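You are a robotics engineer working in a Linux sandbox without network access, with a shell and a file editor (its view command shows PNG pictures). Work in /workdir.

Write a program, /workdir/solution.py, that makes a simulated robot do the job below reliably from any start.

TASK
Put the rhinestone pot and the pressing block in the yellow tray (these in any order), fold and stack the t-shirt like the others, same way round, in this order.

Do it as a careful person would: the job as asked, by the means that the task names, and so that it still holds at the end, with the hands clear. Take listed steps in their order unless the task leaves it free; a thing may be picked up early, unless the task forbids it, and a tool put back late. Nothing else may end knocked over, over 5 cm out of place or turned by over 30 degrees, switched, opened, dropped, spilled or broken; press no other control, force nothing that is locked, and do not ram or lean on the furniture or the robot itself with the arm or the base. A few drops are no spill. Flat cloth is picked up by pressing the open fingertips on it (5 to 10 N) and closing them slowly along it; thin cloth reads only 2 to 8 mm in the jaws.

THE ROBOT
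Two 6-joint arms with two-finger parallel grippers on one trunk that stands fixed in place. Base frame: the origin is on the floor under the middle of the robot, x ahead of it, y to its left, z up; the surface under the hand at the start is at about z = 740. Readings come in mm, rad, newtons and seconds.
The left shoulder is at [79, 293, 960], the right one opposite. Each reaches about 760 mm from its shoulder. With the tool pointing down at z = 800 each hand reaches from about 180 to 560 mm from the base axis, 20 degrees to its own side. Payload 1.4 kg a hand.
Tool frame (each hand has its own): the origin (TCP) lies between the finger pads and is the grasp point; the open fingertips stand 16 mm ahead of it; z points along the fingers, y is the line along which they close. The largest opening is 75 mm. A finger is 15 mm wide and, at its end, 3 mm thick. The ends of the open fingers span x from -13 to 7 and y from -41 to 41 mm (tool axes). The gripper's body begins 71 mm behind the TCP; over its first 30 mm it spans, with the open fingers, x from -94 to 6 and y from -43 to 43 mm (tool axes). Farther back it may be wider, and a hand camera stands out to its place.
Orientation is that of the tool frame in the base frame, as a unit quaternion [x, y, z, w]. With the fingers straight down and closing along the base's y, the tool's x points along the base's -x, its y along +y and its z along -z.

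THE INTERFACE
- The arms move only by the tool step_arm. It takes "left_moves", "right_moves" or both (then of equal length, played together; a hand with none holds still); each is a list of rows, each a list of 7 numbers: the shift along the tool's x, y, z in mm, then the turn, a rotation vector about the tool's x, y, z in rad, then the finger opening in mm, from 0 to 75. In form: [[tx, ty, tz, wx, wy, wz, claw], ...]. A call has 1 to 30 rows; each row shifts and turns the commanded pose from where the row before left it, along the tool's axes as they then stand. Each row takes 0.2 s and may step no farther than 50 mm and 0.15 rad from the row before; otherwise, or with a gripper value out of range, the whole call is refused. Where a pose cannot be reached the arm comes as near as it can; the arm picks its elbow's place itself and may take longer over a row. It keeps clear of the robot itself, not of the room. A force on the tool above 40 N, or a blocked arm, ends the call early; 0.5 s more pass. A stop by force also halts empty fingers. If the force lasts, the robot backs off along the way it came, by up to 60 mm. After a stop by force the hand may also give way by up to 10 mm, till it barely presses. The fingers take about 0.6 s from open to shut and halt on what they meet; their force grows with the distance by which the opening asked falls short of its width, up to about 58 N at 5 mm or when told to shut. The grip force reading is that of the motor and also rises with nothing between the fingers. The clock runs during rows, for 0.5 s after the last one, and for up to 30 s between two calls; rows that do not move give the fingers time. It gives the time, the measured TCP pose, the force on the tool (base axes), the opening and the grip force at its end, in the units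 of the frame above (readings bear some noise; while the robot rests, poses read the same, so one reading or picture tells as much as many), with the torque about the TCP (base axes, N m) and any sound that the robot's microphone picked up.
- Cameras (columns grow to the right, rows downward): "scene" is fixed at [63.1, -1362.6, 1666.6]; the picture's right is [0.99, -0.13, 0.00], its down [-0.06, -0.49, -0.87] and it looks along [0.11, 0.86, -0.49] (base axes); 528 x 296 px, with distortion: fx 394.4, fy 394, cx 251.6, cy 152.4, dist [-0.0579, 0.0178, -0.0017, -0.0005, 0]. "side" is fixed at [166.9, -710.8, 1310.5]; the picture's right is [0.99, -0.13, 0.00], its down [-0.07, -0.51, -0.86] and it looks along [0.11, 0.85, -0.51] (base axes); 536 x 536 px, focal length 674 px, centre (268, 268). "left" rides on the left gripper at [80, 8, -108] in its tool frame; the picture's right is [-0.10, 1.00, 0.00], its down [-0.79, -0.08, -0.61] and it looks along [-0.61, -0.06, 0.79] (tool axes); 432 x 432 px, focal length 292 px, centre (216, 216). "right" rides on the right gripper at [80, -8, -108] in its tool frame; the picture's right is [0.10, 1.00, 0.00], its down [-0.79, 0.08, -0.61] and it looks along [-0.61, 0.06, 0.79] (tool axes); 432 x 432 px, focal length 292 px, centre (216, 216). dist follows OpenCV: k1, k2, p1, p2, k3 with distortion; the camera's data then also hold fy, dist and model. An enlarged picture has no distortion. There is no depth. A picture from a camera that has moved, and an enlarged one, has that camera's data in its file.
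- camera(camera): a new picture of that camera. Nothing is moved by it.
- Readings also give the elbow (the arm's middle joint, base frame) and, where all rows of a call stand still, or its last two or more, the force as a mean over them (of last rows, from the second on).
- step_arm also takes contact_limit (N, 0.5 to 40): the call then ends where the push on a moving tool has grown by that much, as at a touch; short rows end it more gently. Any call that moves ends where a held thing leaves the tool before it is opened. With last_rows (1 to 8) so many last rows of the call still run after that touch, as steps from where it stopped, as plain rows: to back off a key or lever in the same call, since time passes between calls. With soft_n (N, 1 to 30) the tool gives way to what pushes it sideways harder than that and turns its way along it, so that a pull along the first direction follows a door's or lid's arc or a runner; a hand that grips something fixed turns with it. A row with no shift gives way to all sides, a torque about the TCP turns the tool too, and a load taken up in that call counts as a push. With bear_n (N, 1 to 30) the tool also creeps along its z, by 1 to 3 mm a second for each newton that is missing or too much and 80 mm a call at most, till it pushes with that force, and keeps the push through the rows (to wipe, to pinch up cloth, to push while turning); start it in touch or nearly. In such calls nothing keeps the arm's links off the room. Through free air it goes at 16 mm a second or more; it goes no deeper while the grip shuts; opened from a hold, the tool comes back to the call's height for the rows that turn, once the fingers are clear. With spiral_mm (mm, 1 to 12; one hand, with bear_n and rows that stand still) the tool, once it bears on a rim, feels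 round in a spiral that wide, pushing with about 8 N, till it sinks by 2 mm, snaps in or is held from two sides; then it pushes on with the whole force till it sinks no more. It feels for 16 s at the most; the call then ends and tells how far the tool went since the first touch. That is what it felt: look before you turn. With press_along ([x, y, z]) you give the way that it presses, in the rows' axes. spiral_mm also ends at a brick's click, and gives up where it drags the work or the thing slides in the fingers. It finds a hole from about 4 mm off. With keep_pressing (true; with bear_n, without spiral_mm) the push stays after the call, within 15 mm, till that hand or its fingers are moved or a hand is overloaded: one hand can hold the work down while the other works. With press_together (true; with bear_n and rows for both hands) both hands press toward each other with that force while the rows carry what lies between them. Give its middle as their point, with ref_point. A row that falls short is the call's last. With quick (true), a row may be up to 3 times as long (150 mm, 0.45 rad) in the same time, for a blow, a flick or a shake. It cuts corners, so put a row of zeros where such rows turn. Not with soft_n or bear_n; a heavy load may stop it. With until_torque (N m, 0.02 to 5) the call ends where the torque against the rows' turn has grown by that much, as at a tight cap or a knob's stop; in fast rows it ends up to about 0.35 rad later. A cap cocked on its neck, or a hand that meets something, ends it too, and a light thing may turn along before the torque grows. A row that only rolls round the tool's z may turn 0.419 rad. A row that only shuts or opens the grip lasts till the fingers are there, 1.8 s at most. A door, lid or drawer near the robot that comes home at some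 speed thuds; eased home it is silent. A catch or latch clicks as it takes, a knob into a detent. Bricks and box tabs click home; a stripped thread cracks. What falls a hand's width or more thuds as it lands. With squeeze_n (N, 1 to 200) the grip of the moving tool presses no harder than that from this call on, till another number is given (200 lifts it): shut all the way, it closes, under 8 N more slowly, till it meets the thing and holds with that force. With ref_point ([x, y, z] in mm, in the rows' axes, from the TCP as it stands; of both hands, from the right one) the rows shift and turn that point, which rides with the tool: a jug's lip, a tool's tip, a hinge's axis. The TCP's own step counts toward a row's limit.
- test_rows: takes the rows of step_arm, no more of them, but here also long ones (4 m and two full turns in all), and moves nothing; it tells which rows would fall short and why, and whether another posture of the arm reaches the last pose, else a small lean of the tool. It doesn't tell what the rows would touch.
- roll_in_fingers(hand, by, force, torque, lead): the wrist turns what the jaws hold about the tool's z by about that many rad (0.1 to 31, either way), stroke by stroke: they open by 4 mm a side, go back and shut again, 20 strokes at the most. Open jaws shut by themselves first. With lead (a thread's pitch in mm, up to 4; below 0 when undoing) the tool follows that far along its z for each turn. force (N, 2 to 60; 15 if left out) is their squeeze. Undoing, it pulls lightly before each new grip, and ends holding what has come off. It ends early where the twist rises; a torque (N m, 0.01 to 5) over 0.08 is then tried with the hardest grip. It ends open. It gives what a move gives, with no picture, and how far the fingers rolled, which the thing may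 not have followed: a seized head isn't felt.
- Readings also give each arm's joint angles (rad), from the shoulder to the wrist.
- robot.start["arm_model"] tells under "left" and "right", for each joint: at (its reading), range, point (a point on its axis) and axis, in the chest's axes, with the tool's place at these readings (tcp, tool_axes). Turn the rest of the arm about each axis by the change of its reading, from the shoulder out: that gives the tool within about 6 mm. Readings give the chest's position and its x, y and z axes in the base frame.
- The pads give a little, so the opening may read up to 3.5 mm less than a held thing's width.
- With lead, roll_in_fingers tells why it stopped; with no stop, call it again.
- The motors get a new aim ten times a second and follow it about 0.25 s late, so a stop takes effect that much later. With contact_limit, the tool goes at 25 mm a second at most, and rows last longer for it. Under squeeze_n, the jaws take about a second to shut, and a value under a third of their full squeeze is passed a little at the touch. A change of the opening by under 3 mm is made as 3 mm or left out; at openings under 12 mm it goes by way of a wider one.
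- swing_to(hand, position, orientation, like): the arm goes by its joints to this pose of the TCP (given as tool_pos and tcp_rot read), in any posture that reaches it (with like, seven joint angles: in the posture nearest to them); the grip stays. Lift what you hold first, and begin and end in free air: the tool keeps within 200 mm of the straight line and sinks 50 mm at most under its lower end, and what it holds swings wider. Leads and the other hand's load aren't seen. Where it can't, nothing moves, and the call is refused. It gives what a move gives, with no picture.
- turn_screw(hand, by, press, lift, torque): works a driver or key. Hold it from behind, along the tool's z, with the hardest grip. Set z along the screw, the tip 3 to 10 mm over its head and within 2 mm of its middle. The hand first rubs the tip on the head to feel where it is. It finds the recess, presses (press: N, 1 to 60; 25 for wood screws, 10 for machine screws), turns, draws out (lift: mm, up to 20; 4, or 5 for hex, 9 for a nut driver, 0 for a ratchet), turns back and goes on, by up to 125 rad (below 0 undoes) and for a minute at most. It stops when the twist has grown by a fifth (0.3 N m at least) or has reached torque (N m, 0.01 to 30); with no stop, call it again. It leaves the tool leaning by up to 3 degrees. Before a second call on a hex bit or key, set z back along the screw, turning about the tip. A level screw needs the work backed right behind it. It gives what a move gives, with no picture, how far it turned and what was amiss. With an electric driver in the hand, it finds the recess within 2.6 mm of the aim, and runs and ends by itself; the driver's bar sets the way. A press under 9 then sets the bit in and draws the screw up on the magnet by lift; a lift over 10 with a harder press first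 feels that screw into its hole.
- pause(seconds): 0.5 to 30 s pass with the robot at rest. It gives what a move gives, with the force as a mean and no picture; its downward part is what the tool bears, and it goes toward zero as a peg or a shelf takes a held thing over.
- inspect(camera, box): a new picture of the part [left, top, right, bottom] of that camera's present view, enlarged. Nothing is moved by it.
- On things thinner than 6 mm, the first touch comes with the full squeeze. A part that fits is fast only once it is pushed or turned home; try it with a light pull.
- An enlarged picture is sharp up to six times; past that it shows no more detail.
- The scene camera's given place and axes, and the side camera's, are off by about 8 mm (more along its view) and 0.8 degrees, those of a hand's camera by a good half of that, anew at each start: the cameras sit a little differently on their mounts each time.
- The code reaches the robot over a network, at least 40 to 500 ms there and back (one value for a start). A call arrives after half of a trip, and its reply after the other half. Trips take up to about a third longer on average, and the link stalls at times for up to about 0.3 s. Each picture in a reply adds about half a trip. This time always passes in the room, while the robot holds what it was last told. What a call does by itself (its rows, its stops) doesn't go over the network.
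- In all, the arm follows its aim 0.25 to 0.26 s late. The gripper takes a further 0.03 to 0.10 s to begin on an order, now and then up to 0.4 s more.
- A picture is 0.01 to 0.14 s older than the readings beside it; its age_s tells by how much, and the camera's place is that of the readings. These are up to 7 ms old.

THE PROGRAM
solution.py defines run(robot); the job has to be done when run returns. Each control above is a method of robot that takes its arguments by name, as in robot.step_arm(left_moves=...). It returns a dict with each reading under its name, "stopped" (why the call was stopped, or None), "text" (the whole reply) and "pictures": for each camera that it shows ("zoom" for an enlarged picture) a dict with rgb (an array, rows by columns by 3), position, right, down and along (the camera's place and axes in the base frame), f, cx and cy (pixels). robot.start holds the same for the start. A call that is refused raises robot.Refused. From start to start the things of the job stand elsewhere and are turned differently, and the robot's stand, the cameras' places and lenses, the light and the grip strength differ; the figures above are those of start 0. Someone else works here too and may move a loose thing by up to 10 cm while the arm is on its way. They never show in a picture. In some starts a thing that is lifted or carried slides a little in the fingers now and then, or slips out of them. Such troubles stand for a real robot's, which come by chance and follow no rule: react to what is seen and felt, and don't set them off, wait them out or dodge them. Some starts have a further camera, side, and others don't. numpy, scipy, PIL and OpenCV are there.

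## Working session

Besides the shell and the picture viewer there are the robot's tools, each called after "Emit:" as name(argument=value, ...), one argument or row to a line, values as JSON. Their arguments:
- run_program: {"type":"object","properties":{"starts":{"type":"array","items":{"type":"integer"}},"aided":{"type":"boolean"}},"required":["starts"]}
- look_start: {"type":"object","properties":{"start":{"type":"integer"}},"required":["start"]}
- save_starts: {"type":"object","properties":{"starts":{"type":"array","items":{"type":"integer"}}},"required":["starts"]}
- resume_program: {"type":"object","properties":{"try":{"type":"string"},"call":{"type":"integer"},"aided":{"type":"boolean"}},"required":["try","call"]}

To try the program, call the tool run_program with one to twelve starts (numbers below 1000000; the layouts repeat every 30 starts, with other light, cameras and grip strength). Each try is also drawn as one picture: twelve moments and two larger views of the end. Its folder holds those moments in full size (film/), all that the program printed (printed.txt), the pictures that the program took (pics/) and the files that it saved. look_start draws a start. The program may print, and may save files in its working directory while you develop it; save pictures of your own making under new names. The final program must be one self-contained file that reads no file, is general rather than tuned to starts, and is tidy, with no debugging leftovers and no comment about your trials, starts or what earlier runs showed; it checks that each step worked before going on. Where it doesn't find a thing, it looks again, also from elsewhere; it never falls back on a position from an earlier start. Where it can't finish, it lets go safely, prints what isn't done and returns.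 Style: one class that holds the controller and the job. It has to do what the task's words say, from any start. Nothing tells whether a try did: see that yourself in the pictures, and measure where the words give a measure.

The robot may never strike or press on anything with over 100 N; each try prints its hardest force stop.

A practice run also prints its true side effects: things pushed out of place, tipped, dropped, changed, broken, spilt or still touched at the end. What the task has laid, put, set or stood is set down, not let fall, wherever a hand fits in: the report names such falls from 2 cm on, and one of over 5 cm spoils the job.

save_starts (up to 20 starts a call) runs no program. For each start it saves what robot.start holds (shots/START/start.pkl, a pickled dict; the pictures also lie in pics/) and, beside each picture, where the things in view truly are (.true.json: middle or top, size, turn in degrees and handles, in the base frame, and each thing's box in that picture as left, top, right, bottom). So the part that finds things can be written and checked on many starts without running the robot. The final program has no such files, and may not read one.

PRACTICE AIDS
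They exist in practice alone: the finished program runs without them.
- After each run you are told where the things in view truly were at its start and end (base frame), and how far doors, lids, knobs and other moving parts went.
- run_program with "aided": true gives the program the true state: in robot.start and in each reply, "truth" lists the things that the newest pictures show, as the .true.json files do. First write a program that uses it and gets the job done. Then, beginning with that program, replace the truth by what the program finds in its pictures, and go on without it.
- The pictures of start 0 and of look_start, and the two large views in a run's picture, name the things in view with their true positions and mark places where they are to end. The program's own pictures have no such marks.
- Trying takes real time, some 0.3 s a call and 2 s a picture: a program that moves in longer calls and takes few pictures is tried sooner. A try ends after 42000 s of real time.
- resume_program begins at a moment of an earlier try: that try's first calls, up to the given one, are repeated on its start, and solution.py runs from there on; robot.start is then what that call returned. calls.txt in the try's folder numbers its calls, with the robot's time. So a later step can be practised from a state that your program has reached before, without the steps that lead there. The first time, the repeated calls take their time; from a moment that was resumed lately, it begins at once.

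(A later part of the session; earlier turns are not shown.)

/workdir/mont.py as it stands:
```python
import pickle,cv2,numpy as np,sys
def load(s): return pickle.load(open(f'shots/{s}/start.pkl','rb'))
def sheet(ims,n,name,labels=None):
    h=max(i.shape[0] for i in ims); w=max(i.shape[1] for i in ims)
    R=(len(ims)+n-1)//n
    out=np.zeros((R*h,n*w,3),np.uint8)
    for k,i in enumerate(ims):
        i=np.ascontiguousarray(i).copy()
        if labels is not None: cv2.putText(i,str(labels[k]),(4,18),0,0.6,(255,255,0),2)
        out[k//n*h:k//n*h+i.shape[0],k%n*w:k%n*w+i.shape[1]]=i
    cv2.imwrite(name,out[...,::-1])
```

```bash
cd /workdir && cat t.py t_full11.py; cat show.py tops.py
```

```text
HALF=np.array([(-112,84),(-40,91),(95,92),(103,66),(113,54),(103,35),(98,15)])
FOLDED=np.vstack([HALF,HALF[::-1]*[1,-1]])
PILE_TOP=782.
class Z(X):
    def peek(s,tag,hand,spot):
        return s.scan(tag,[(hand,np.array(spot,float))])[0]
    def rim(s,view,low,high):
        near,far=s.boundary([view],low),s.boundary([view],high)
        return np.where((((far[:,:2]-view['position'][:2])*far[:,2:]).sum(1)>0)[:,None],far,near)
    def find_pile(s,near,radius,angle=0.):
        view=s.peek('pile','right',near)
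        pose,score=s.match([view],FOLDED,angle+rad(np.arange(-40,41,5)),z=770,near=near,radius=radius)
        pose=s.align(s.rim(view,748,772),*outline_points(FOLDED),pose)
        s.say('  PILE',pose[:2].round(),np.degrees(pose[2]).round(),round(score,2),[(x['centre'][:2],x['yaw']+90) for x in s.truth if x['name'].startswith('folded')])
        return pose
    def shove(s,pile,goal,side):
        h='right'; chord=goal-pile[:2]
        turn=2*wrap(np.arctan2(chord[1],chord[0])-side*np.pi/2-pile[2])
        ts=np.linspace(0,1,int(norm(chord)/14)+2)
        angles=pile[2]+turn*ts
        way=np.cumsum([heading(a+side*np.pi/2)[:2] for a in (angles[1:]+angles[:-1])/2],0)
        way=np.vstack([[0,0],way*norm(chord)/norm(way[-1])])+pile[:2]
        offset=side*np.clip(120**2*turn/norm(chord),-45,45)
        def at(k,gap,z): return np.r_[placed([offset,-side*(103+gap)],np.r_[way[k],angles[k]]),z],tool(angles[k]-side*np.pi/2,rad(-5 if side>0 else -25))
        s.say('  shove',turn,offset)
        s.level=300
        s.travel({h:(*at(0,25,860),75.)},rest=0)
        s.line({h:(*at(0,25,751),None)},step=20,rest=1)
        s.line({h:(*at(0,0,751),None)},step=10); s.shot('touch',at=pile[:2],r=220)
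        s.follow({h:[(*at(k,0,751),75.,0.) for k in [*range(1,len(ts)),-1]]}); s.shot('pushed',at=goal,r=220)
        s.line({h:(*at(-1,25,755),None)},step=15)
        s.line({h:(*at(-1,30,880),None)})
        s.level=0
        return np.r_[goal,angles[-1]]
    def find_packet(s,tag,guess,z=TABLE):
        edge=s.rim(s.peek(tag,'right',guess[:2]),z+4,z+12)
        edge=edge[np.linalg.norm(edge[:,:2]-guess[:2],axis=1)<185]
        turn=np.angle(np.sum(((edge[:,2]+1j*edge[:,3])*np.exp(-1j*guess[2]))**4))/4
        pose=guess+[0,0,turn]
        for gate in (70,35):
            left,right=(s.border(edge,pose,1,k,90*k,(-85,75),gate) for k in (1,-1)); fold,collar=(s.border(edge,pose,0,k,105*k,(-70,70),gate) for k in (-1,1))
            c=(left+right)/2
            pose=np.r_[placed([(fold.mean()+collar.mean())/2,c.mean()],pose),pose[2]+0.5*(c[1]-c[0])/160-0.5*(fold[1]-fold[0])/140]
        s.say('  PACKET',tag,pose[:2].round(),np.degrees(pose[2]).round(),'left',left.round(),'right',right.round(),'fold',fold.round(),'collar',collar.round())
        return pose,dict(left=left,right=right,fold=fold,collar=collar)
    def spin(s,packet,goal,turn,push=4):
        h='right'; a0=rad(32)-turn/2; z=TABLE+8
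        s.travel({h:(np.r_[packet[:2],TABLE+80],tool(a0),75.)},rest=0)
        s.line({h:(np.r_[packet[:2],TABLE+25],None,None)},step=20,rest=1)
        s.line({h:(np.r_[packet[:2],z],None,None)},rows=4,rest=1,push=(0,push))
        s.follow({h:[(np.r_[packet[:2]+(goal-packet[:2])*t,z],tool(a0+turn*t),75.,push) for t in np.arange(1,29)/28]})
        s.line({h:(s.goal(h)[0]+70*UP,None,None)},step=15)
    def stack(s,packet,size,pile,V):
        opening=50; th=packet[2]+np.pi; fold=size['fold']; edge=dict(left=size['right'][0]+22,right=size['left'][0]-22)
        length=size['collar'].mean()-fold.mean()+5
        grips={h:(placed([np.interp(edge[h],[-70,70],fold)+opening/2-8,edge[h]],packet),tool(th-SIDE[h]*np.pi/2,rad(30))) for h in HANDS}
        s.pinch(grips,opening); s.shot('grip',at=packet[:2],r=260)
        half=norm(s.pose('left')[0]-s.pose('right')[0])/2+2; middle=(s.pose('left')[0]+s.pose('right')[0])[:2]/2
        here=np.r_[middle,th]; s.say('  half',half,'length',length)
        def go(pose,u,z,lean,**o): s.line({h:(np.r_[placed([u,SIDE[h]*half],pose),z],tool(pose[2]-SIDE[h]*np.pi/2,rad(lean[h])),None) for h in HANDS},**o)
        even=dict(left=30,right=30); far=dict(left=50,right=15); top=PILE_TOP
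        go(here,-30,TABLE+100,even); go(here,-90,TABLE+190,even); go(here,-110,top+length+25,even)
        go(pile,125,top+length+25,far,rest=1); s.shot('over',at=pile[:2],r=260)
        go(pile,110,top+length-20,far,step=20); go(pile,-10,top+130,far,step=20); s.shot('lay',at=pile[:2],r=260)
        go(pile,-85,top+55,dict(left=42,right=20),step=20); go(pile,-108,top+20,dict(left=40,right=25),step=15,rest=1); s.shot('laid',at=pile[:2],r=260)
        s.line({h:(None,None,30.0) for h in HANDS})
        s.line({h:(s.goal(h)[0]+15*UP-20*heading(pile[2])-45*s.goal(h)[1][:,2],None,None) for h in HANDS},step=25)
        s.line({h:(s.goal(h)[0]+60*UP,None,None) for h in HANDS})
        for h in HANDS: s.travel({h:s.parked(h)},rest=0)
def run(robot):
    d=resumed(robot,f'011_start{START}'); d.__class__=Z; V=pop(); d.say(os.getcwd(),V); d.level=0
    packet,size=d.find_packet('half',np.r_[placed([103,0],d.packet),d.packet[2]])
    goal=np.array([440.,0]); d.spin(packet,goal,-np.pi-packet[2]-rad(20))
    home=d.find_pile(d.pile[:2],150)
    pile=d.shove(home,np.array([495.,-240]),1)
    pile=d.find_pile(pile[:2],70,pile[2])
    packet,size=d.find_packet('spun',np.r_[goal,np.pi])
    d.travel({h:d.parked(h) for h in HANDS},rest=0)
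    d.stack(packet,size,pile,V)
    d.find_packet('stacked',pile,PILE_TOP)
    d.shove(pile,home[:2],-1)
    d.find_packet('end',home,PILE_TOP)
class X(DevMixin,Core):
    def boundary(s,views,z):
        found=[]
        for view in views:
            a,b=(ground(view,e,z)[:,:2] for e in s.cloth_edges(view))
            found.append(np.c_[a,(b-a)/np.linalg.norm(b-a,axis=1)[:,None]])
        return np.vstack(found)
    def align(s,edge,points,normals,pose):
        tree=cKDTree(np.c_[points,30*normals])
        for gate in (45,35,25,18,14,12):
            distance,index=tree.query(np.c_[local(edge,pose),30*local(edge[:,2:],pose*[0,0,1])])
            seen,index=edge[distance<gate],index[distance<gate]
            pose=least_squares(lambda x:((local(seen,x)-points[index])*normals[index]).sum(1),pose,loss='cauchy',f_scale=gate/6,x_scale=[1,1,0.005]).x
        return pose
    def border(s,edge,pose,axis,sign,near,span,gate=45):
        p,n=local(edge,pose),local(edge[:,2:],pose*[0,0,1])
        t=(p[:,1-axis]-span[0])/(span[1]-span[0])
        use=(sign*n[:,axis]>0.7)&(t>0)&(t<1)&(np.abs(p[:,axis]-near)<gate)
        if use.sum()<25: return np.array([near,near],float)
        t,v=t[use],p[use,axis]
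        return least_squares(lambda x:x[0]*(1-t)+x[1]*t-v,[np.median(v)]*2,loss='soft_l1',f_scale=3).x
    def scan(s,tag,spots):
        views=[]
        for hand,spot in spots:
            b=spot-[60,300*SIDE[hand]]
            s.travel({OTHER[hand]:s.parked(OTHER[hand])},rest=0)
            s.travel({hand:s.viewpoint(hand,spot,np.arctan2(b[1],b[0])*0.5)}); views.append(s.look(hand))
        s.save_mosaic(tag,views,np.mean([p for _,p in spots],0)); s.logtruth(tag); return views
    def save_mosaic(s,tag,views,spot,z=748,r=300):
        X,Y=np.meshgrid(spot[0]+np.arange(r,-r,-1.),spot[1]+np.arange(r,-r,-1.),indexing='ij'); tot=0;cnt=1e-9
        for v in views:
            px=np.nan_to_num(project(v,np.stack([X,Y,X*0+z],-1)),nan=-9).astype(np.float32)
            w=cv2.distanceTransform(np.pad(~s.hidden[v['hand']],1).astype(np.uint8),cv2.DIST_L2,3)[1:-1,1:-1]**4
            w=cv2.remap(w,px,None,cv2.INTER_LINEAR)[...,None]; tot=tot+w*cv2.remap(v['rgb'],px,None,cv2.INTER_CUBIC); cnt=cnt+w
        im=(tot/cnt).clip(0,255).astype(np.uint8)
        for k in range(-250,251,50):
            for j in range(-250,251,50): cv2.circle(im,(r+k,r+j),1,(255,0,0),-1)
        s.n+=1; cv2.imwrite(f't{s.n:02d}_{tag}.png',im[...,::-1])
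    def pinch(s,grips,opening,level=300,push=5,height=0):
        q,fault=s.arrange({h:(np.r_[p,TABLE+3],a) for h,(p,a) in grips.items()},s.home(grips),level=level)
        R={h:s.fingertips(h,q[h])[1] for h in q}
        at={h:np.r_[grips[h][0],TABLE+height+10*abs(R[h][2,0])] for h in q}
        s.travel({h:(at[h]+60*UP,R[h],opening) for h in at},rest=0)
        s.line({h:(at[h]+12*UP,R[h],None) for h in at},step=20,rest=1)
        s.line({h:(at[h]+2*UP,R[h],None) for h in at},rows=3,rest=2,push=(0,push))
        before={h:s.pose(h) for h in at}
        s.line({h:(None,None,0.0) for h in at},rows=3,push=(push,push))
        return before
    def side(s,sd,line,goal_y):
        own='left' if sd>0 else 'right'; oth=OTHER[own]; opening=40
        held={own:np.array([325,222*sd]),oth:np.array([max(35,262-s.shirt[0]),137*sd])}
        before=s.pinch({h:(placed(m+[0,sd*opening/2],s.shirt),tool(s.shirt[2],rad(25 if h==own else 0))) for h,m in held.items()},opening)
        now={h:s.pose(h)[0] for h in held}; R0={h:s.goal(h)[1] for h in held}
        mat={h:local(p-sd*a[:,1]*opening/2,s.shirt) for h,(p,a) in before.items()}
        s.say('  mat',{h:mat[h].round() for h in mat},'now',{h:local(now[h],s.shirt).round() for h in held})
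        shift=np.mean([now[h][:2]-placed(mat[h],s.shirt) for h in held],0)
        s.shirt=s.shirt+np.r_[shift,0]
        drag=max(0,sd*(goal_y-s.shirt[1])); out=heading(s.shirt[2]+sd*np.pi/2)
        def spot(h,v,z): return np.r_[placed([mat[h][0],sd*v],s.shirt),TABLE+4+z]
        v={h:sd*mat[h][1] for h in held}; f={h:np.interp(mat[h][0],[0,430],line) for h in held}; r={h:v[h]-f[h] for h in held}
        if drag>10:
            lift={h:0.6*v[h] for h in held}
            s.line({h:(spot(h,v[h]-0.6*lift[h],lift[h]),R0[h],None) for h in held})
            s.shirt=s.shirt+np.r_[out[:2]*drag,0]
            s.line({h:(spot(h,v[h]-0.36*lift[h],lift[h]),R0[h],None) for h in held},step=20,rest=1)
            s.shot('drag'); s.say('  want',s.shirt.round(2))
            first=rad(80)
        else: first=rad(30)
        def at(h,th): return spot(h,f[h]+r[h]*np.cos(th),0.8*r[h]*np.sin(th)+9*th/np.pi)
        s.line({h:(at(h,first),R0[h],None) for h in held},rows=2)
        R1={own:R0[own],oth:rot(heading(s.shirt[2])*sd*rad(30))@R0[oth]}
        ts=np.r_[np.linspace(0,1,11)[1:],1]
        s.follow({h:[(at(h,first+(np.pi-first)*t),blend(R0[h],R1[h],min(1,1.3*t)),0.0,0.0) for t in ts] for h in held})
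        s.line({h:(None,None,30.0) for h in held})
        s.line({h:(s.goal(h)[0]+45*UP-45*s.goal(h)[1][:,2],None,None) for h in held},step=25)
        s.travel({h:s.parked(h) for h in held},rest=0)
    def halve(s,V):
        opening=40; th=s.shirt[2]; ahead=heading(th)
        grips={h:(placed([opening/2-7,SIDE[h]*V['v']],s.shirt),tool(th-SIDE[h]*np.pi/2,rad(30))) for h in HANDS}
        before=s.pinch(grips,opening); s.shot('hem')
        u={h:local(before[h][0],s.shirt)[0]+opening/2 for h in HANDS}; R0={h:s.goal(h)[1] for h in HANDS}
        s.say('  mat',u,'now',{h:local(s.pose(h)[0],s.shirt).round() for h in HANDS})
        def spot(h,a,z): return np.r_[placed([a,SIDE[h]*V['v']],s.shirt),TABLE+4+z]
        s.line({h:(spot(h,u[h]+10,70),R0[h],None) for h in HANDS})
        s.shirt=s.shirt+np.r_[ahead[:2]*(150-s.shirt[0]),0]
        s.line({h:(spot(h,u[h]+80,170),R0[h],None) for h in HANDS},step=20,rest=1)
        s.shot('pull'); s.say('  want',s.shirt.round(2))
        s.line({h:(spot(h,250,165),R0[h],None) for h in HANDS})
        s.line({h:(spot(h,345,105),R0[h],None) for h in HANDS})
        s.line({h:(spot(h,440-u[h],22),R0[h],None) for h in HANDS},step=25,rest=1); s.shot('half')
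        s.line({h:(None,None,30.0) for h in HANDS})
        s.line({h:(s.goal(h)[0]+30*UP+15*ahead-40*s.goal(h)[1][:,2],None,None) for h in HANDS},step=25)
        s.travel({h:s.parked(h) for h in HANDS},rest=0)
    def stack(s,V):
        h='right'; th=s.packet[2]; ahead=heading(th); opening=V['open']
        def lean(yaw,tilt,roll): return tool(yaw,rad(tilt),rad(roll))
        R0=lean(th,V['lean'],90)
        s.pinch({h:(placed([opening/2*np.cos(rad(V['lean']))-8,0],s.packet),R0)},opening,level=0,height=0)
        s.shot('edge',at=s.packet[:2],r=200)
        p=s.goal(h)[0]
        s.line({h:(p+50*UP+15*ahead,None,None)})
        s.line({h:(p+255*UP+40*ahead,lean(th,15,90),None)}); s.shot('hang',at=s.packet[:2])
        psi=s.pile[2]
        mid=np.r_[400,-300,1035]
        a=s.goal(h)[0]; n=28
        s.follow({h:[(a+(mid-a)*min(1,2*t),lean(th+(psi-th)*t,15+10*t,90-180*t),0.0,0.0) for t in np.arange(1,n+1)/n]})
        def spot(a,z): return np.r_[placed([a,0],s.pile),782+z]
        s.line({h:(spot(100,255),lean(psi,45,-90),None)},rest=2); s.shot('over',at=s.pile[:2])
        s.line({h:(spot(100,205),lean(psi,45,-90),None)},step=20)
        s.line({h:(spot(-20,100),lean(psi,40,-90),None)},step=20); s.shot('lay',at=s.pile[:2])
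        s.line({h:(spot(-95,18),lean(psi,35,-90),None)},step=20,rest=2); s.shot('laid',at=s.pile[:2])
        s.line({h:(None,None,40.0)})
        s.line({h:(s.goal(h)[0]-50*s.goal(h)[1][:,2]-15*heading(psi),None,None)},step=20)
        s.line({h:(s.goal(h)[0]+70*UP,None,None)})
def variant():
    k=START%30
    return dict(v=(65,72)[k%2],open=(45,60)[k//2%2],lean=(10,25)[k//4%2])
def run(robot):
    d=X(robot); V=variant(); d.say(os.getcwd(),V)
    d.survey(); d.dump(); d.logtruth('start')
    d.scan('pile',[('right',placed([200,-390],d.shirt))])
    t=max([x for x in d.truth if x['name'].startswith('folded')],key=lambda x:x['centre'][2])
    d.pile=np.r_[t['centre'][:2],rad(t['yaw']+90)]; d.say('pile',d.pile)
    d.travel({h:d.parked(h) for h in HANDS},rest=0)
    d.side(1,[96,96],-22)
    edge=d.boundary(d.scan('one',[('left',placed([140,-30],d.shirt)),('right',placed([350,-60],d.shirt))]),TABLE+4)
    P,N=outline_points(SHIRT); keep=P[:,1]<70
    d.say('expected',d.shirt.round(2)); d.shirt=d.align(edge,P[keep],N[keep],d.shirt)
    left=d.border(edge,d.shirt,1,1,95,(0,430)); d.say('seen',d.shirt.round(2),'left',left.round())
    d.travel({h:d.parked(h) for h in HANDS},rest=0)
    d.side(-1,96-0.5*(left-94.5),100)
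    edge=d.boundary(d.scan('two',[('left',placed([140,0],d.shirt)),('right',placed([350,0],d.shirt))]),TABLE+5)
    left,right=(d.border(edge,d.shirt,1,k,95*k,(0,430)) for k in (1,-1)); hem=d.border(edge,d.shirt,0,-1,0,(-80,80))
    d.say('left',left.round(),'right',right.round(),'hem',hem.round())
    c=(left+right)/2; d.shirt=np.r_[placed([hem.mean(),c[0]],d.shirt),d.shirt[2]+(c[1]-c[0])/430]; d.say('strip',d.shirt.round(2))
    d.travel({h:d.parked(h) for h in HANDS},rest=0)
    d.halve(V)
    edge=d.boundary(d.scan('three',[('right',placed([340,0],d.shirt))]),TABLE+10)
    left,right=(d.border(edge,d.shirt,1,k,95*k,(230,430)) for k in (1,-1)); fold=d.border(edge,d.shirt,0,-1,223,(-80,80),70); far=d.border(edge,d.shirt,0,1,445,(-80,80),70)
    d.say('left',left.round(),'right',right.round(),'fold',fold.round(),'far',far.round())
    d.packet=np.r_[placed([fold.mean(),(left[0]+right[0])/2],d.shirt),d.shirt[2]-(fold[1]-fold[0])/160]; d.say('packet',d.packet.round(2)); d.dump()
    d.stack(V)
    d.scan('end',[('right',d.pile[:2])])
import sys,glob,cv2
from mont import sheet
# usage: show.py NCOLS SIZE pattern run [run...]
n=int(sys.argv[1]); S=int(sys.argv[2]); pats=sys.argv[3].split(',')
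ds=[d for r in sys.argv[4:] for d in sorted(glob.glob(f'runs/{int(r.split(":")[0]):03d}_start{r.split(":")[1] if ":" in r else "*"}'),key=lambda d:int(d.split('start')[1].split('_')[0]))]
fs=[f for d in ds for p in pats for f in sorted(glob.glob(f'{d}/{p}.png'))]
def fit(im):
    k=S/max(im.shape[:2]); im=cv2.resize(im,None,fx=k,fy=k,interpolation=cv2.INTER_AREA if k<1 else cv2.INTER_CUBIC)[:S,:S]
    return cv2.copyMakeBorder(im,0,S-im.shape[0],0,S-im.shape[1],cv2.BORDER_CONSTANT)
sheet([fit(cv2.imread(f)[...,::-1]) for f in fs],n,'v.png',[f[5:-4].replace('_start',':') for f in fs]); print(len(fs))
import sys,glob,cv2,os
from mont import sheet
# usage: tops.py RUN NCOLS SCALE pattern [starts...]
run=int(sys.argv[1]); n=int(sys.argv[2]); sc=float(sys.argv[3]); pats=sys.argv[4].split(','); starts=sys.argv[5:]
ds=[d for d in sorted(glob.glob(f'runs/{run:03d}_*'),key=lambda d:int(d.split('start')[1].split('_')[0])) if not starts or d.split('start')[1] in starts]
fs=[f for d in ds for p in pats for f in sorted(glob.glob(f'{d}/{p}.png'))]
ims=[cv2.resize(cv2.imread(f)[...,::-1],None,fx=sc,fy=sc,interpolation=cv2.INTER_AREA if sc<1 else cv2.INTER_CUBIC) for f in fs]
sheet(ims,n,'v.png',[f.split('start')[1][:-4] for f in fs]); print(len(fs))
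```

View /workdir/start0/pics/000_side.png

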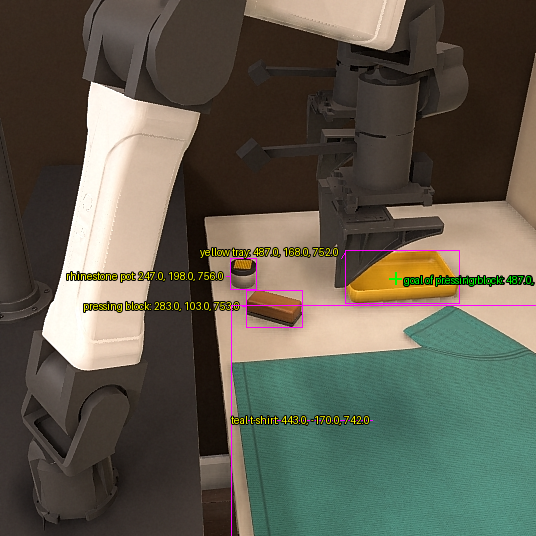

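```bash
cd /workdir && cat off.py o3.py lay.py; ls runs | head -100; cat shots/0/pics/*side*.true.json | head -c 4000; ls shots/0 shots/0/pics
```

```text
import pickle,numpy as np,time,copy
from core import *
import core
from mont import load
np.set_printoptions(suppress=True,linewidth=200)
def ypr(R):
    z=R[:,2]; return np.degrees([np.arctan2(-R[0,1],R[1,1]),np.arctan2(z[0],-z[2]),np.arctan2(z[1],-z[2])]).round().astype(int)
class Rob:
    def __init__(s,n=6): s.start=load(n)
class Off:
    verbose=False
    def say(s,*a): print(*a)
    def send(s,tracks,**k):
        for h,t in tracks.items():
            jump=np.abs(np.diff([s.joints[h]]+[x[0] for x in t],axis=0)).max()
            if jump>0.3: print('   JUMP',h,round(jump,2))
            s.joints[h]=t[-1][0]; s.width[h]=t[-1][1]
            q=np.zeros(7); q[JOINTS]=t[-1][0]; s.now=dict(s.now); s.now[h+'_joint angles']=q
            if s.verbose: print('  ',h,s.pose(h)[0].round(),ypr(s.pose(h)[1]),t[-1][0].round(2))
        return True
class O(Off,Core): pass
import os,sys,pickle
os.makedirs('/tmp/start6',exist_ok=True)
src=open('solution.py').read()
from off import Off,Rob,np
R=Rob(); st=pickle.load(open('runs/011_start13/state.pkl','rb'))
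os.chdir('/tmp/start6'); G={}; exec(src,G)
class Y(Off,G['Z']):
    def shot(s,*a,**k): pass
d=Y(R); d.__dict__.update(st); d.verbose=True; A=np.array
d.spin(A([498,-47,-0.07]),A([440.,0]),-3.45)
p=d.shove(d.pile,A([480.,-235]),1); print(p)
d.travel({h:d.parked(h) for h in G['HANDS']})
d.stack(A([440,0,np.pi]),dict(left=A([90,90]),right=A([-90,-90]),fold=A([-105,-105]),collar=A([105,105])),p,{})
d.travel({h:d.parked(h) for h in G['HANDS']})
d.shove(p,d.pile[:2],-1)
import json,glob,os,numpy as np
from mont import load
for s in range(30):
    T={}
    for f in glob.glob(f'shots/{s}/pics/*.true.json'):
        for t in json.load(open(f))['things']:
            if 'centre' in t: T[t['name']]=t
    c=T['teal t-shirt']['centre']; x0=c[0]-231; cy=c[1]
    st=load(s); sc=st['pictures']['scene']
    r=lambda n:(int(T[n]['centre'][0]-x0),int(T[n]['centre'][1]-cy),int(T[n]['yaw'])) if n in T else None
    print(s,int(x0),int(cy),'side' if 'side' in st['pictures'] else '    ','tray',r('yellow tray'),'pot',r('rhinestone pot'),'blk',r('pressing block'),'cam',np.round(sc['position']).astype(int),np.round(sc['along'],2),[n for n in T if n not in('teal t-shirt','yellow tray','rhinestone pot','pressing block')])
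003_start14
004_start14
005_start0
005_start1
005_start10
005_start11
005_start2
005_start3
005_start4
005_start5
005_start6
005_start7
005_start8
005_start9
006_start10
006_start16
006_start2
006_start3
007_start10
007_start2
007_start3
007_start7
008_start0
008_start10
008_start12
008_start20
008_start21
008_start3
008_start5
008_start6
008_start7
008_start9
009_start6
010_start11
010_start12
010_start15
010_start2
010_start6
010_start7
011_start0
011_start1
011_start10
011_start13
011_start16
011_start19
011_start25
011_start26
011_start3
011_start4
011_start6
011_start7
012_start13
013_start13
014_start13
015_start13
016_start13
{"time_s": 0.0, "things": [{"name": "rhinestone pot", "centre": [247.0, 198.0, 756.0], "size": [42.0, 42.0, 33.0], "yaw": -102.0, "tilt": 0, "foot_top_z": [740.0, 773.0], "box": [230, 258, 256, 289]}, {"name": "yellow tray", "top": [487.0, 168.0, 744.0], "size": [96.0, 156.0], "yaw": -90.0}, {"name": "pressing block", "centre": [283.0, 103.0, 753.0], "size": [75.0, 36.0, 26.0], "yaw": 147.0, "tilt": 0, "foot_top_z": [740.0, 766.0], "box": [246, 290, 302, 327]}, {"name": "teal t-shirt", "centre": [443.0, -170.0, 742.0], "corners": [[558.0, 82.0, 743.0], [212.0, -4.0, 742.0], [212.0, -337.0, 742.0], [558.0, -422.0, 743.0]], "top_z": 748.0, "own_corners": [[212.0, -337.0, 742.0], [212.0, -4.0, 742.0], [558.0, 82.0, 743.0], [558.0, -422.0, 743.0]], "lies_open": 1.0, "neck": [646.0, -170.0, 742.0], "box": [231, 305, 536, 536]}, {"name": "yellow tray", "centre": [487.0, 168.0, 752.0], "size": [110.0, 170.0, 24.0], "yaw": -90.0, "tilt": 0, "foot_top_z": [740.0, 764.0], "box": [345, 250, 459, 303]}]}shots/0:
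pics
start.pkl

shots/0/pics:
000_left.json
000_left.png
000_left.true.json
000_right.json
000_right.png
000_right.true.json
000_scene.json
000_scene.png
000_scene.true.json
000_side.json
000_side.png
000_side.true.json
```

```bash
cd /workdir && ls runs/016_start13 && cat runs/016_start13/log.txt | cut -c1-200 && python show.py 4 400 's*,t*' 16
```

```text
calls.txt
film
film.png
log.txt
pics
printed.txt
s05_touch.png
s06_pushed.png
s11_grip.png
s12_over.png
s13_lay.png
s14_laid.png
s17_touch.png
s18_pushed.png
solution.py
state.pkl
t02_half.png
t04_pile.png
t08_pile.png
t10_spun.png
t16_stacked.png
t20_end.png
v01_right.pkl
v03_right.pkl
v07_right.pkl
v09_right.pkl
v15_right.pkl
v19_right.pkl
/workdir/runs/016_start13 {'a': 1}
[4s c203.9] scan l p[260 349 945] err[ 0 -1  0] ypr[0 0 0] F[0.7 0.5 0.6] w74.8 g0.0 
[5s c205.5] scan r p[ 321  -94 1033] err[-2  0 -0] ypr[15 15  4] F[-1.4 -0.8 -1.1] w75.0 g0.1 
  TRUTH half [490.0, -43.0, 755.0] [[600, -70, 751], [580, -7, 747], [521, -68, 750], [522, -15, 757]] [602.0, -54.0, 742.0] top 791.0 open 0.27
  PACKET half [497. -45.] -3.0 left [86. 96.] right [-87. -94.] fold [-99. -98.] collar [104.  93.]
[9s c211.2] spin r p[494 -44 822] err[-3  1  2] ypr[129   0   0] F[-2.6 -1.6 -1.2] w75.0 g0.1 
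[15s c213.1] spin r p[494 -44 768] err[-3  1  3] ypr[130   0   0] F[-0.2  0.3 -0.6] w75.0 g0.0 
[36s c215.1] spin r p[492 -45 750] err[-5  0  2] ypr[130  -1   0] F[0.4 0.1 6.5] w75.0 g0.0 
[141s c222.6] spin r p[432   3 752] err[-8  3  4] ypr[-63  -2   1] F[-0.5  1.2  6.2] w75.0 g0.0 
[163s c224.7] spin r p[437   3 811] err[-3  3 -7] ypr[-66  -1   1] F[ 0.2 -0.4  0.6] w75.0 g0.1 
[164s c225.9] scan l p[260 349 944] err[ 0 -1 -1] ypr[0 0 0] F[1.3 0.2 0.3] w74.8 g0.1 
[167s c230.8] scan r p[ 386 -430 1017] err[ 0  2 -2] ypr[-9  8 -1] F[ 1.8 -0.9  1.3] w75.0 g0.1 
  TRUTH pile [446.0, -2.0, 753.0] [[341, 36, 748], [352, -26, 747], [418, 27, 749], [411, -19, 754]] [336.0, 21.0, 742.0] top 787.0 open 0.26
  PILE [ 493. -457.] -10.0 0.66 [([502.0, -451.0], -10.0), ([510.0, -465.0], -13.0)]
  shove 0.3369333166684356 22.378068554739368
[170s c235.7] shove r p[ 490 -585  863] err[-1  1  3] ypr[-100    7    0] F[-1.5  2  -0.4] w75.0 g0.1 
[172s c238.7] shove r p[ 496 -588  756] err[ 4 -2  5] ypr[-102    1   -2] F[-1   0.6  0.6] w75.0 g0.1 
[173s c240.4] shove r p[ 497 -566  754] err[ 1 -4  3] ypr[-101    1    3] F[-0.1 -0.1  0.4] w75.0 g0.1 
  TRUTH touch [446.0, -2.0, 753.0] [[341, 36, 748], [352, -26, 747], [418, 27, 749], [411, -19, 754]] [336.0, 21.0, 742.0] top 787.0 open 0.26
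[181s c245.9] shove r p[ 531 -342  743] err[-3 -3 -8] ypr[-81  -2   4] F[ 2.8 -1.7 -0.9] w75.0 g0.0 
  TRUTH pushed [446.0, -2.0, 753.0] [[341, 36, 748], [352, -26, 747], [418, 27, 749], [411, -19, 754]] [336.0, 21.0, 742.0] top 787.0 open 0.26
[184s c248.1] shove r p[ 544 -364  762] err[ 7 -1  7] ypr[-82   1   5] F[-2.6  0.5  0.1] w75.0 g0.2 
[186s c250.2] shove r p[ 537 -368  872] err[-0 -1 -8] ypr[-83   0   2] F[-0.1 -0.8 -0.5] w75.0 g0.1 
[187s c251.4] scan l p[259 349 944] err[-1 -1 -1] ypr[0 0 0] F[0.8 0.1 0.1] w74.8 g0.1 
[190s c257.2] scan r p[ 378 -249 1016] err[ 1 -1 -3] ypr[4 8 0] F[ 1.8 -0   1.3] w75.0 g0.2 
  TRUTH pile [446.0, -2.0, 753.0] [[341, 36, 748], [352, -26, 747], [418, 27, 749], [411, -19, 754]] [336.0, 21.0, 742.0] top 787.0 open 0.26
  PILE [ 491. -248.] 14.0 0.65 [([496.0, -244.0], 13.0), ([509.0, -238.0], 11.0)]
[192s c259.2] scan l p[259 349 944] err[-1 -1 -1] ypr[0 0 0] F[ 0.8 -0.1  0.1] w74.8 g0.0 
[193s c261.9] scan r p[ 269  -58 1031] err[ 1  2 -2] ypr[19 15  5] F[1  1.2 1.2] w75.0 g0.1 
  TRUTH spun [446.0, -2.0, 753.0] [[341, 36, 748], [352, -26, 747], [418, 27, 749], [411, -19, 754]] [336.0, 21.0, 742.0] top 787.0 open 0.26
  PACKET spun [440.   0.] 169.0 left [87. 99.] right [ -90. -102.] fold [-109. -102.] collar [110. 115.]
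[196s c266.3] _run_code l p[259 349 943] err[-1 -1 -2] ypr[0 0 0] F[0.9 0.7 0 ] w74.8 g0.1 
[196s c266.3] _run_code r p[ 261 -448  945] err[1 2 0] ypr[-1 -1  0] F[ 1.1 -0.6  0.7] w75.0 g0.1 
[200s c271.0] pinch l p[546  45 806] err[ 3 -4  1] ypr[-101   -5  -30] F[-1.8  0.3  0.2] w49.8 g0.0 
[200s c271.0] pinch r p[510 -79 806] err[-1  1  1] ypr[79  6 29] F[-2.8 -0.2 -0.2] w50.0 g0.0 
[206s c273.0] pinch l p[541  47 761] err[-2 -2  4] ypr[-102   -7  -29] F[-1.8  0.6  0.4] w49.8 g0.4 
[206s c273.0] pinch r p[509 -78 759] err[-2  2  2] ypr[79  6 30] F[-0.3  0.6  0.6] w50.0 g0.0 
[226s c275.0] pinch l p[540  47 752] err[-4 -2  5] ypr[-102   -7  -30] F[1.9 0.4 9.1] w49.8 g0.1 
[226s c275.0] pinch r p[508 -79 750] err[-3  1  3] ypr[79  6 30] F[ 0.4 -1.4  8.8] w50.0 g0.1 
[327s c282.2] pinch l p[535  46 751] err[-8 -3  4] ypr[-102   -9  -30] F[-1.4  0.8  8.6] w8.0 g13.6 
[327s c282.2] pinch r p[502 -76 749] err[-9  4  2] ypr[80  4 30] F[-1.4 -0.4  8.4] w8.0 g21.8 
  TRUTH grip [456.0, -2.0, 753.0] [[357, 41, 746], [364, -28, 746], [429, 26, 750], [422, -20, 755]] [350.0, 21.0, 742.0] top 786.0 open 0.24
  half 65.18536861735987 length 222.89798241551097
[373s c285.3] go l p[502  51 835] err[-0 -4 -5] ypr[-102   -7  -31] F[ 3.2 -0.5 -0.6] w7.5 g11.1 
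[373s c285.3] go r p[478 -72 836] err[ 1  1 -4] ypr[79  6 30] F[ 1.9  0.2 -0.3] w7.8 g21.1 
[393s c287.2] go l p[445  63 926] err[ 2 -4 -4] ypr[-101   -7  -31] F[0.9 0.2 0.1] w7.5 g11.0 
[393s c287.2] go r p[422 -58 927] err[ 4  3 -3] ypr[79  7 30] F[1.7 0.7 0 ] w7.8 g20.9 
[412s c289.1] go l p[ 425   68 1024] err[ 2 -2 -6] ypr[-100   -4  -31] F[-1.2 -0.3 -0.7] w7.5 g11.0 
[412s c289.1] go r p[ 404  -54 1022] err[ 6  3 -8] ypr[78  7 30] F[-0.3 -1.2 -0.3] w7.8 g20.9 
[459s c292.9] go l p[ 593 -153 1035] err[-3  1  5] ypr[-67  48 -67] F[-0.9  0.7 -0.1] w7.2 g9.5 
[459s c292.9] go r p[ 623 -279 1029] err[-4  2  0] ypr[101  27  17] F[-1.2  1.3 -0.2] w7.5 g19.5 
  TRUTH over [612.0, -217.0, 946.0] [[583, -185, 845], [608, -254, 853], [611, -207, 887], [594, -233, 887]] [637.0, -216.0, 824.0] top 1047.0 open 0.1
[496s c295.7] go l p[ 583 -158  991] err[2 0 6] ypr[-70  39 -62] F[-1.6  1.3 -0.3] w7.2 g9.7 
[496s c295.7] go r p[ 614 -282  991] err[2 2 7] ypr[102  20  16] F[-0.1 -0.1  0.8] w7.5 g18.9 
[540s c298.4] go l p[ 466 -187  899] err[  0   0 -13] ypr[-76  15 -48] F[ 1.5 -2.3 -1.6] w7.2 g9.3 
[540s c298.4] go r p[ 497 -311  904] err[-0  3 -8] ypr[104  -5  15] F[2.3 0.2 0.3] w7.2 g18.2 
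  TRUTH lay [521.0, -242.0, 830.0] [[567, -185, 787], [565, -273, 784], [557, -221, 793], [560, -248, 782]] [621.0, -233.0, 752.0] top 921.0 open 0.2
[600s c301.6] go l p[ 391 -203  831] err[-2  2 -6] ypr[-77  11 -40] F[ 0.6 -1.3  0.9] w7.2 g10.2 
[600s c301.6] go r p[ 420 -328  832] err[-4  4 -5] ypr[104  -6  20] F[0.9 0.8 0 ] w7.2 g18.0 
[629s c303.4] go l p[ 376 -212  811] err[ 6 -1  9] ypr[-76  13 -40] F[0.5 1  1.8] w7.2 g9.6 
[629s c303.4] go r p[ 404 -332  803] err[2 4 1] ypr[101  -5  22] F[1  0.8 2 ] w7.2 g18.4 
  TRUTH laid [464.0, -251.0, 797.0] [[534, -182, 786], [535, -274, 790], [514, -225, 797], [535, -253, 789]] [580.0, -224.0, 783.0] top 824.0 open 0.27
[727s c310.2] stack l p[ 374 -211  807] err[ 4 -0  5] ypr[-76  12 -40] F[ 0.3 -0.1  0.9] w30.2 g0.0 
[727s c310.2] stack r p[ 402 -334  802] err[ 0  3 -0] ypr[101  -5  23] F[0  0.2 0.6] w30.2 g0.0 
[752s c311.9] stack l p[ 348 -189  849] err[ 4 -2 -3] ypr[-76  12 -40] F[ 0.3 -1.3  0.3] w30.2 g0.1 
[752s c311.9] stack r p[ 389 -356  855] err[ 3  2 -3] ypr[98 -4 20] F[ 0   0  -0.7] w30.2 g0.1 
[757s c313.7] stack l p[ 348 -191  909] err[ 4 -4 -3] ypr[-76  12 -40] F[-0.1 -0.1 -1.1] w30.2 g0.0 
[757s c313.7] stack r p[ 387 -358  916] err[ 1  1 -3] ypr[98 -5 20] F[ 0.5  0.8 -0.6] w30.2 g0.1 
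[760s c318.5] stack l p[266 348 943] err[ 6 -2 -2] ypr[-1  0  0] F[0.5 1.1 0.1] w75.0 g0.1 
[763s c322.2] stack r p[ 261 -448  943] err[ 1  2 -2] ypr[2 0 1] F[ 0.9 -1.1  0.3] w74.5 g0.1 
[763s c323.5] scan l p[262 349 943] err[ 2 -1 -2] ypr[0 0 0] F[ 1.1 -0.2  0.4] w75.0 g0.0 
[766s c326.2] scan r p[ 372 -253 1018] err[-1  2 -1] ypr[4 8 0] F[-1.5 -0  -1 ] w74.5 g0.1 
  TRUTH stacked [463.0, -251.0, 797.0] [[534, -182, 786], [536, -274, 788], [515, -225, 794], [536, -253, 785]] [581.0, -226.0, 783.0] top 824.0 open 0.29
  PACKET stacked [ 466. -253.] 10.0 left [ 85. 103.] right [ -85. -102.] fold [-106. -106.] collar [106. 106.]
  shove -0.4660156014911845 32.1089697951867
[771s c332.8] shove r p[ 491 -114  861] err[-1  1  1] ypr[103   7 -23] F[-2.2 -1.7  0.4] w74.5 g0.0 
[773s c335.4] shove r p[ 491 -114  753] err[-0  1  2] ypr[104   6 -24] F[-0.4  0   1.3] w74.5 g0.1 
[774s c337.0] shove r p[ 494 -135  747] err[-3  5 -4] ypr[104   6 -24] F[ 1.3  2.4 -0.8] w74.5 g0.3 
  TRUTH touch [463.0, -251.0, 797.0] [[534, -182, 786], [536, -274, 788], [515, -225, 794], [536, -253, 785]] [581.0, -226.0, 783.0] top 824.0 open 0.29
[815s c342.2] shove r p[ 550 -363  765] err[ 3  1 14] ypr[ 78  -5 -25] F[-3.4  0.1  3.1] w74.5 g0.1 
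  TRUTH pushed [465.0, -442.0, 797.0] [[564, -424, 791], [512, -500, 778], [523, -450, 795], [524, -482, 779]] [577.0, -485.0, 778.0] top 828.0 open 0.29
[832s c344.4] shove r p[ 553 -349  766] err[  1 -10  11] ypr[ 78  -5 -26] F[-2.7 -2.3  1.7] w74.5 g0.1 
[842s c346.6] shove r p[ 548 -335  873] err[-5 -0 -6] ypr[ 88  -2 -23] F[2.9 0.4 0.5] w74.5 g0.0 
[843s c347.9] scan l p[260 348 942] err[ 0 -2 -3] ypr[0 0 0] F[ 0.8  0.2 -0.2] w75.0 g0.0 
[847s c353.6] scan r p[ 376 -434 1017] err[-0  2 -2] ypr[-10   7  -1] F[ 1.3 -0.6  1 ] w74.5 g0.1 
  TRUTH end [467.0, -435.0, 797.0] [[565, -417, 791], [515, -493, 778], [525, -443, 795], [526, -475, 779]] [579.0, -477.0, 778.0] top 828.0 open 0.28
  PACKET end [ 467. -436.] -26.0 left [90. 90.] right [-106. -107.] fold [ -99. -111.] collar [102. 108.]
14
```

View /workdir/v.png

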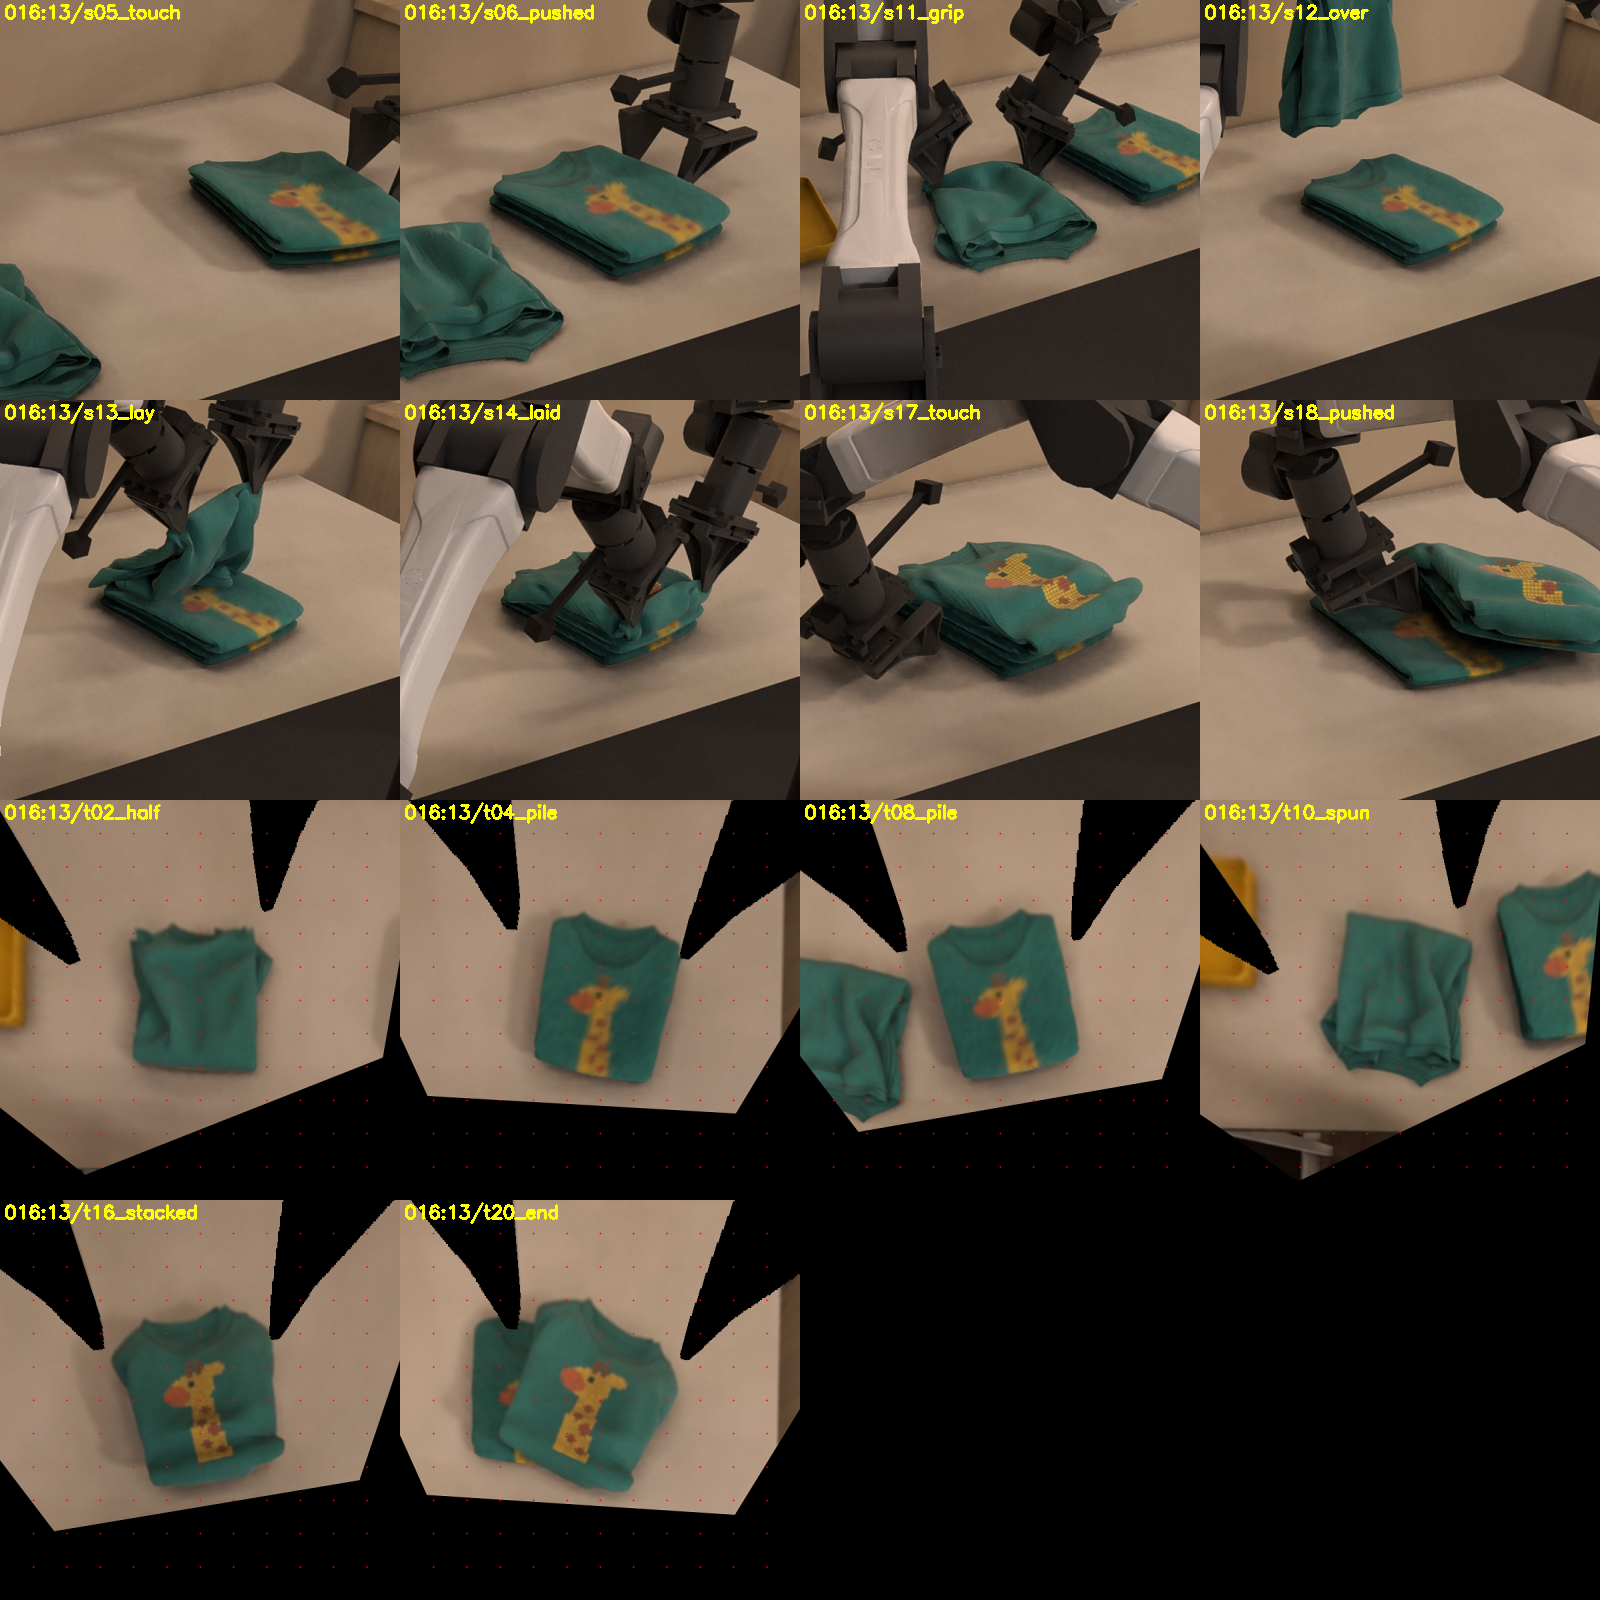

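```bash
cd /workdir && grep -h -E "TRUTH (one|two|three)" runs/011_start*/log.txt | awk '{print $2,$(NF-2)}' | xargs -n6; python tops.py 11 6 0.5 't*_two,t*_three'
```

```text
one 770.0 two 774.0 three 793.0
one 768.0 two 767.0 three 791.0
one 765.0 two 770.0 three 793.0
one 768.0 two 771.0 three 791.0
one 770.0 two 781.0 three 789.0
one 772.0 two 774.0 three 785.0
one 774.0 two 772.0 three 785.0
one 779.0 two 773.0 three 792.0
one 777.0 two 771.0 three 776.0
one 765.0 two 785.0 three 797.0
one 766.0 two 769.0 three 780.0
one 777.0 two 771.0 three 791.0
24
```

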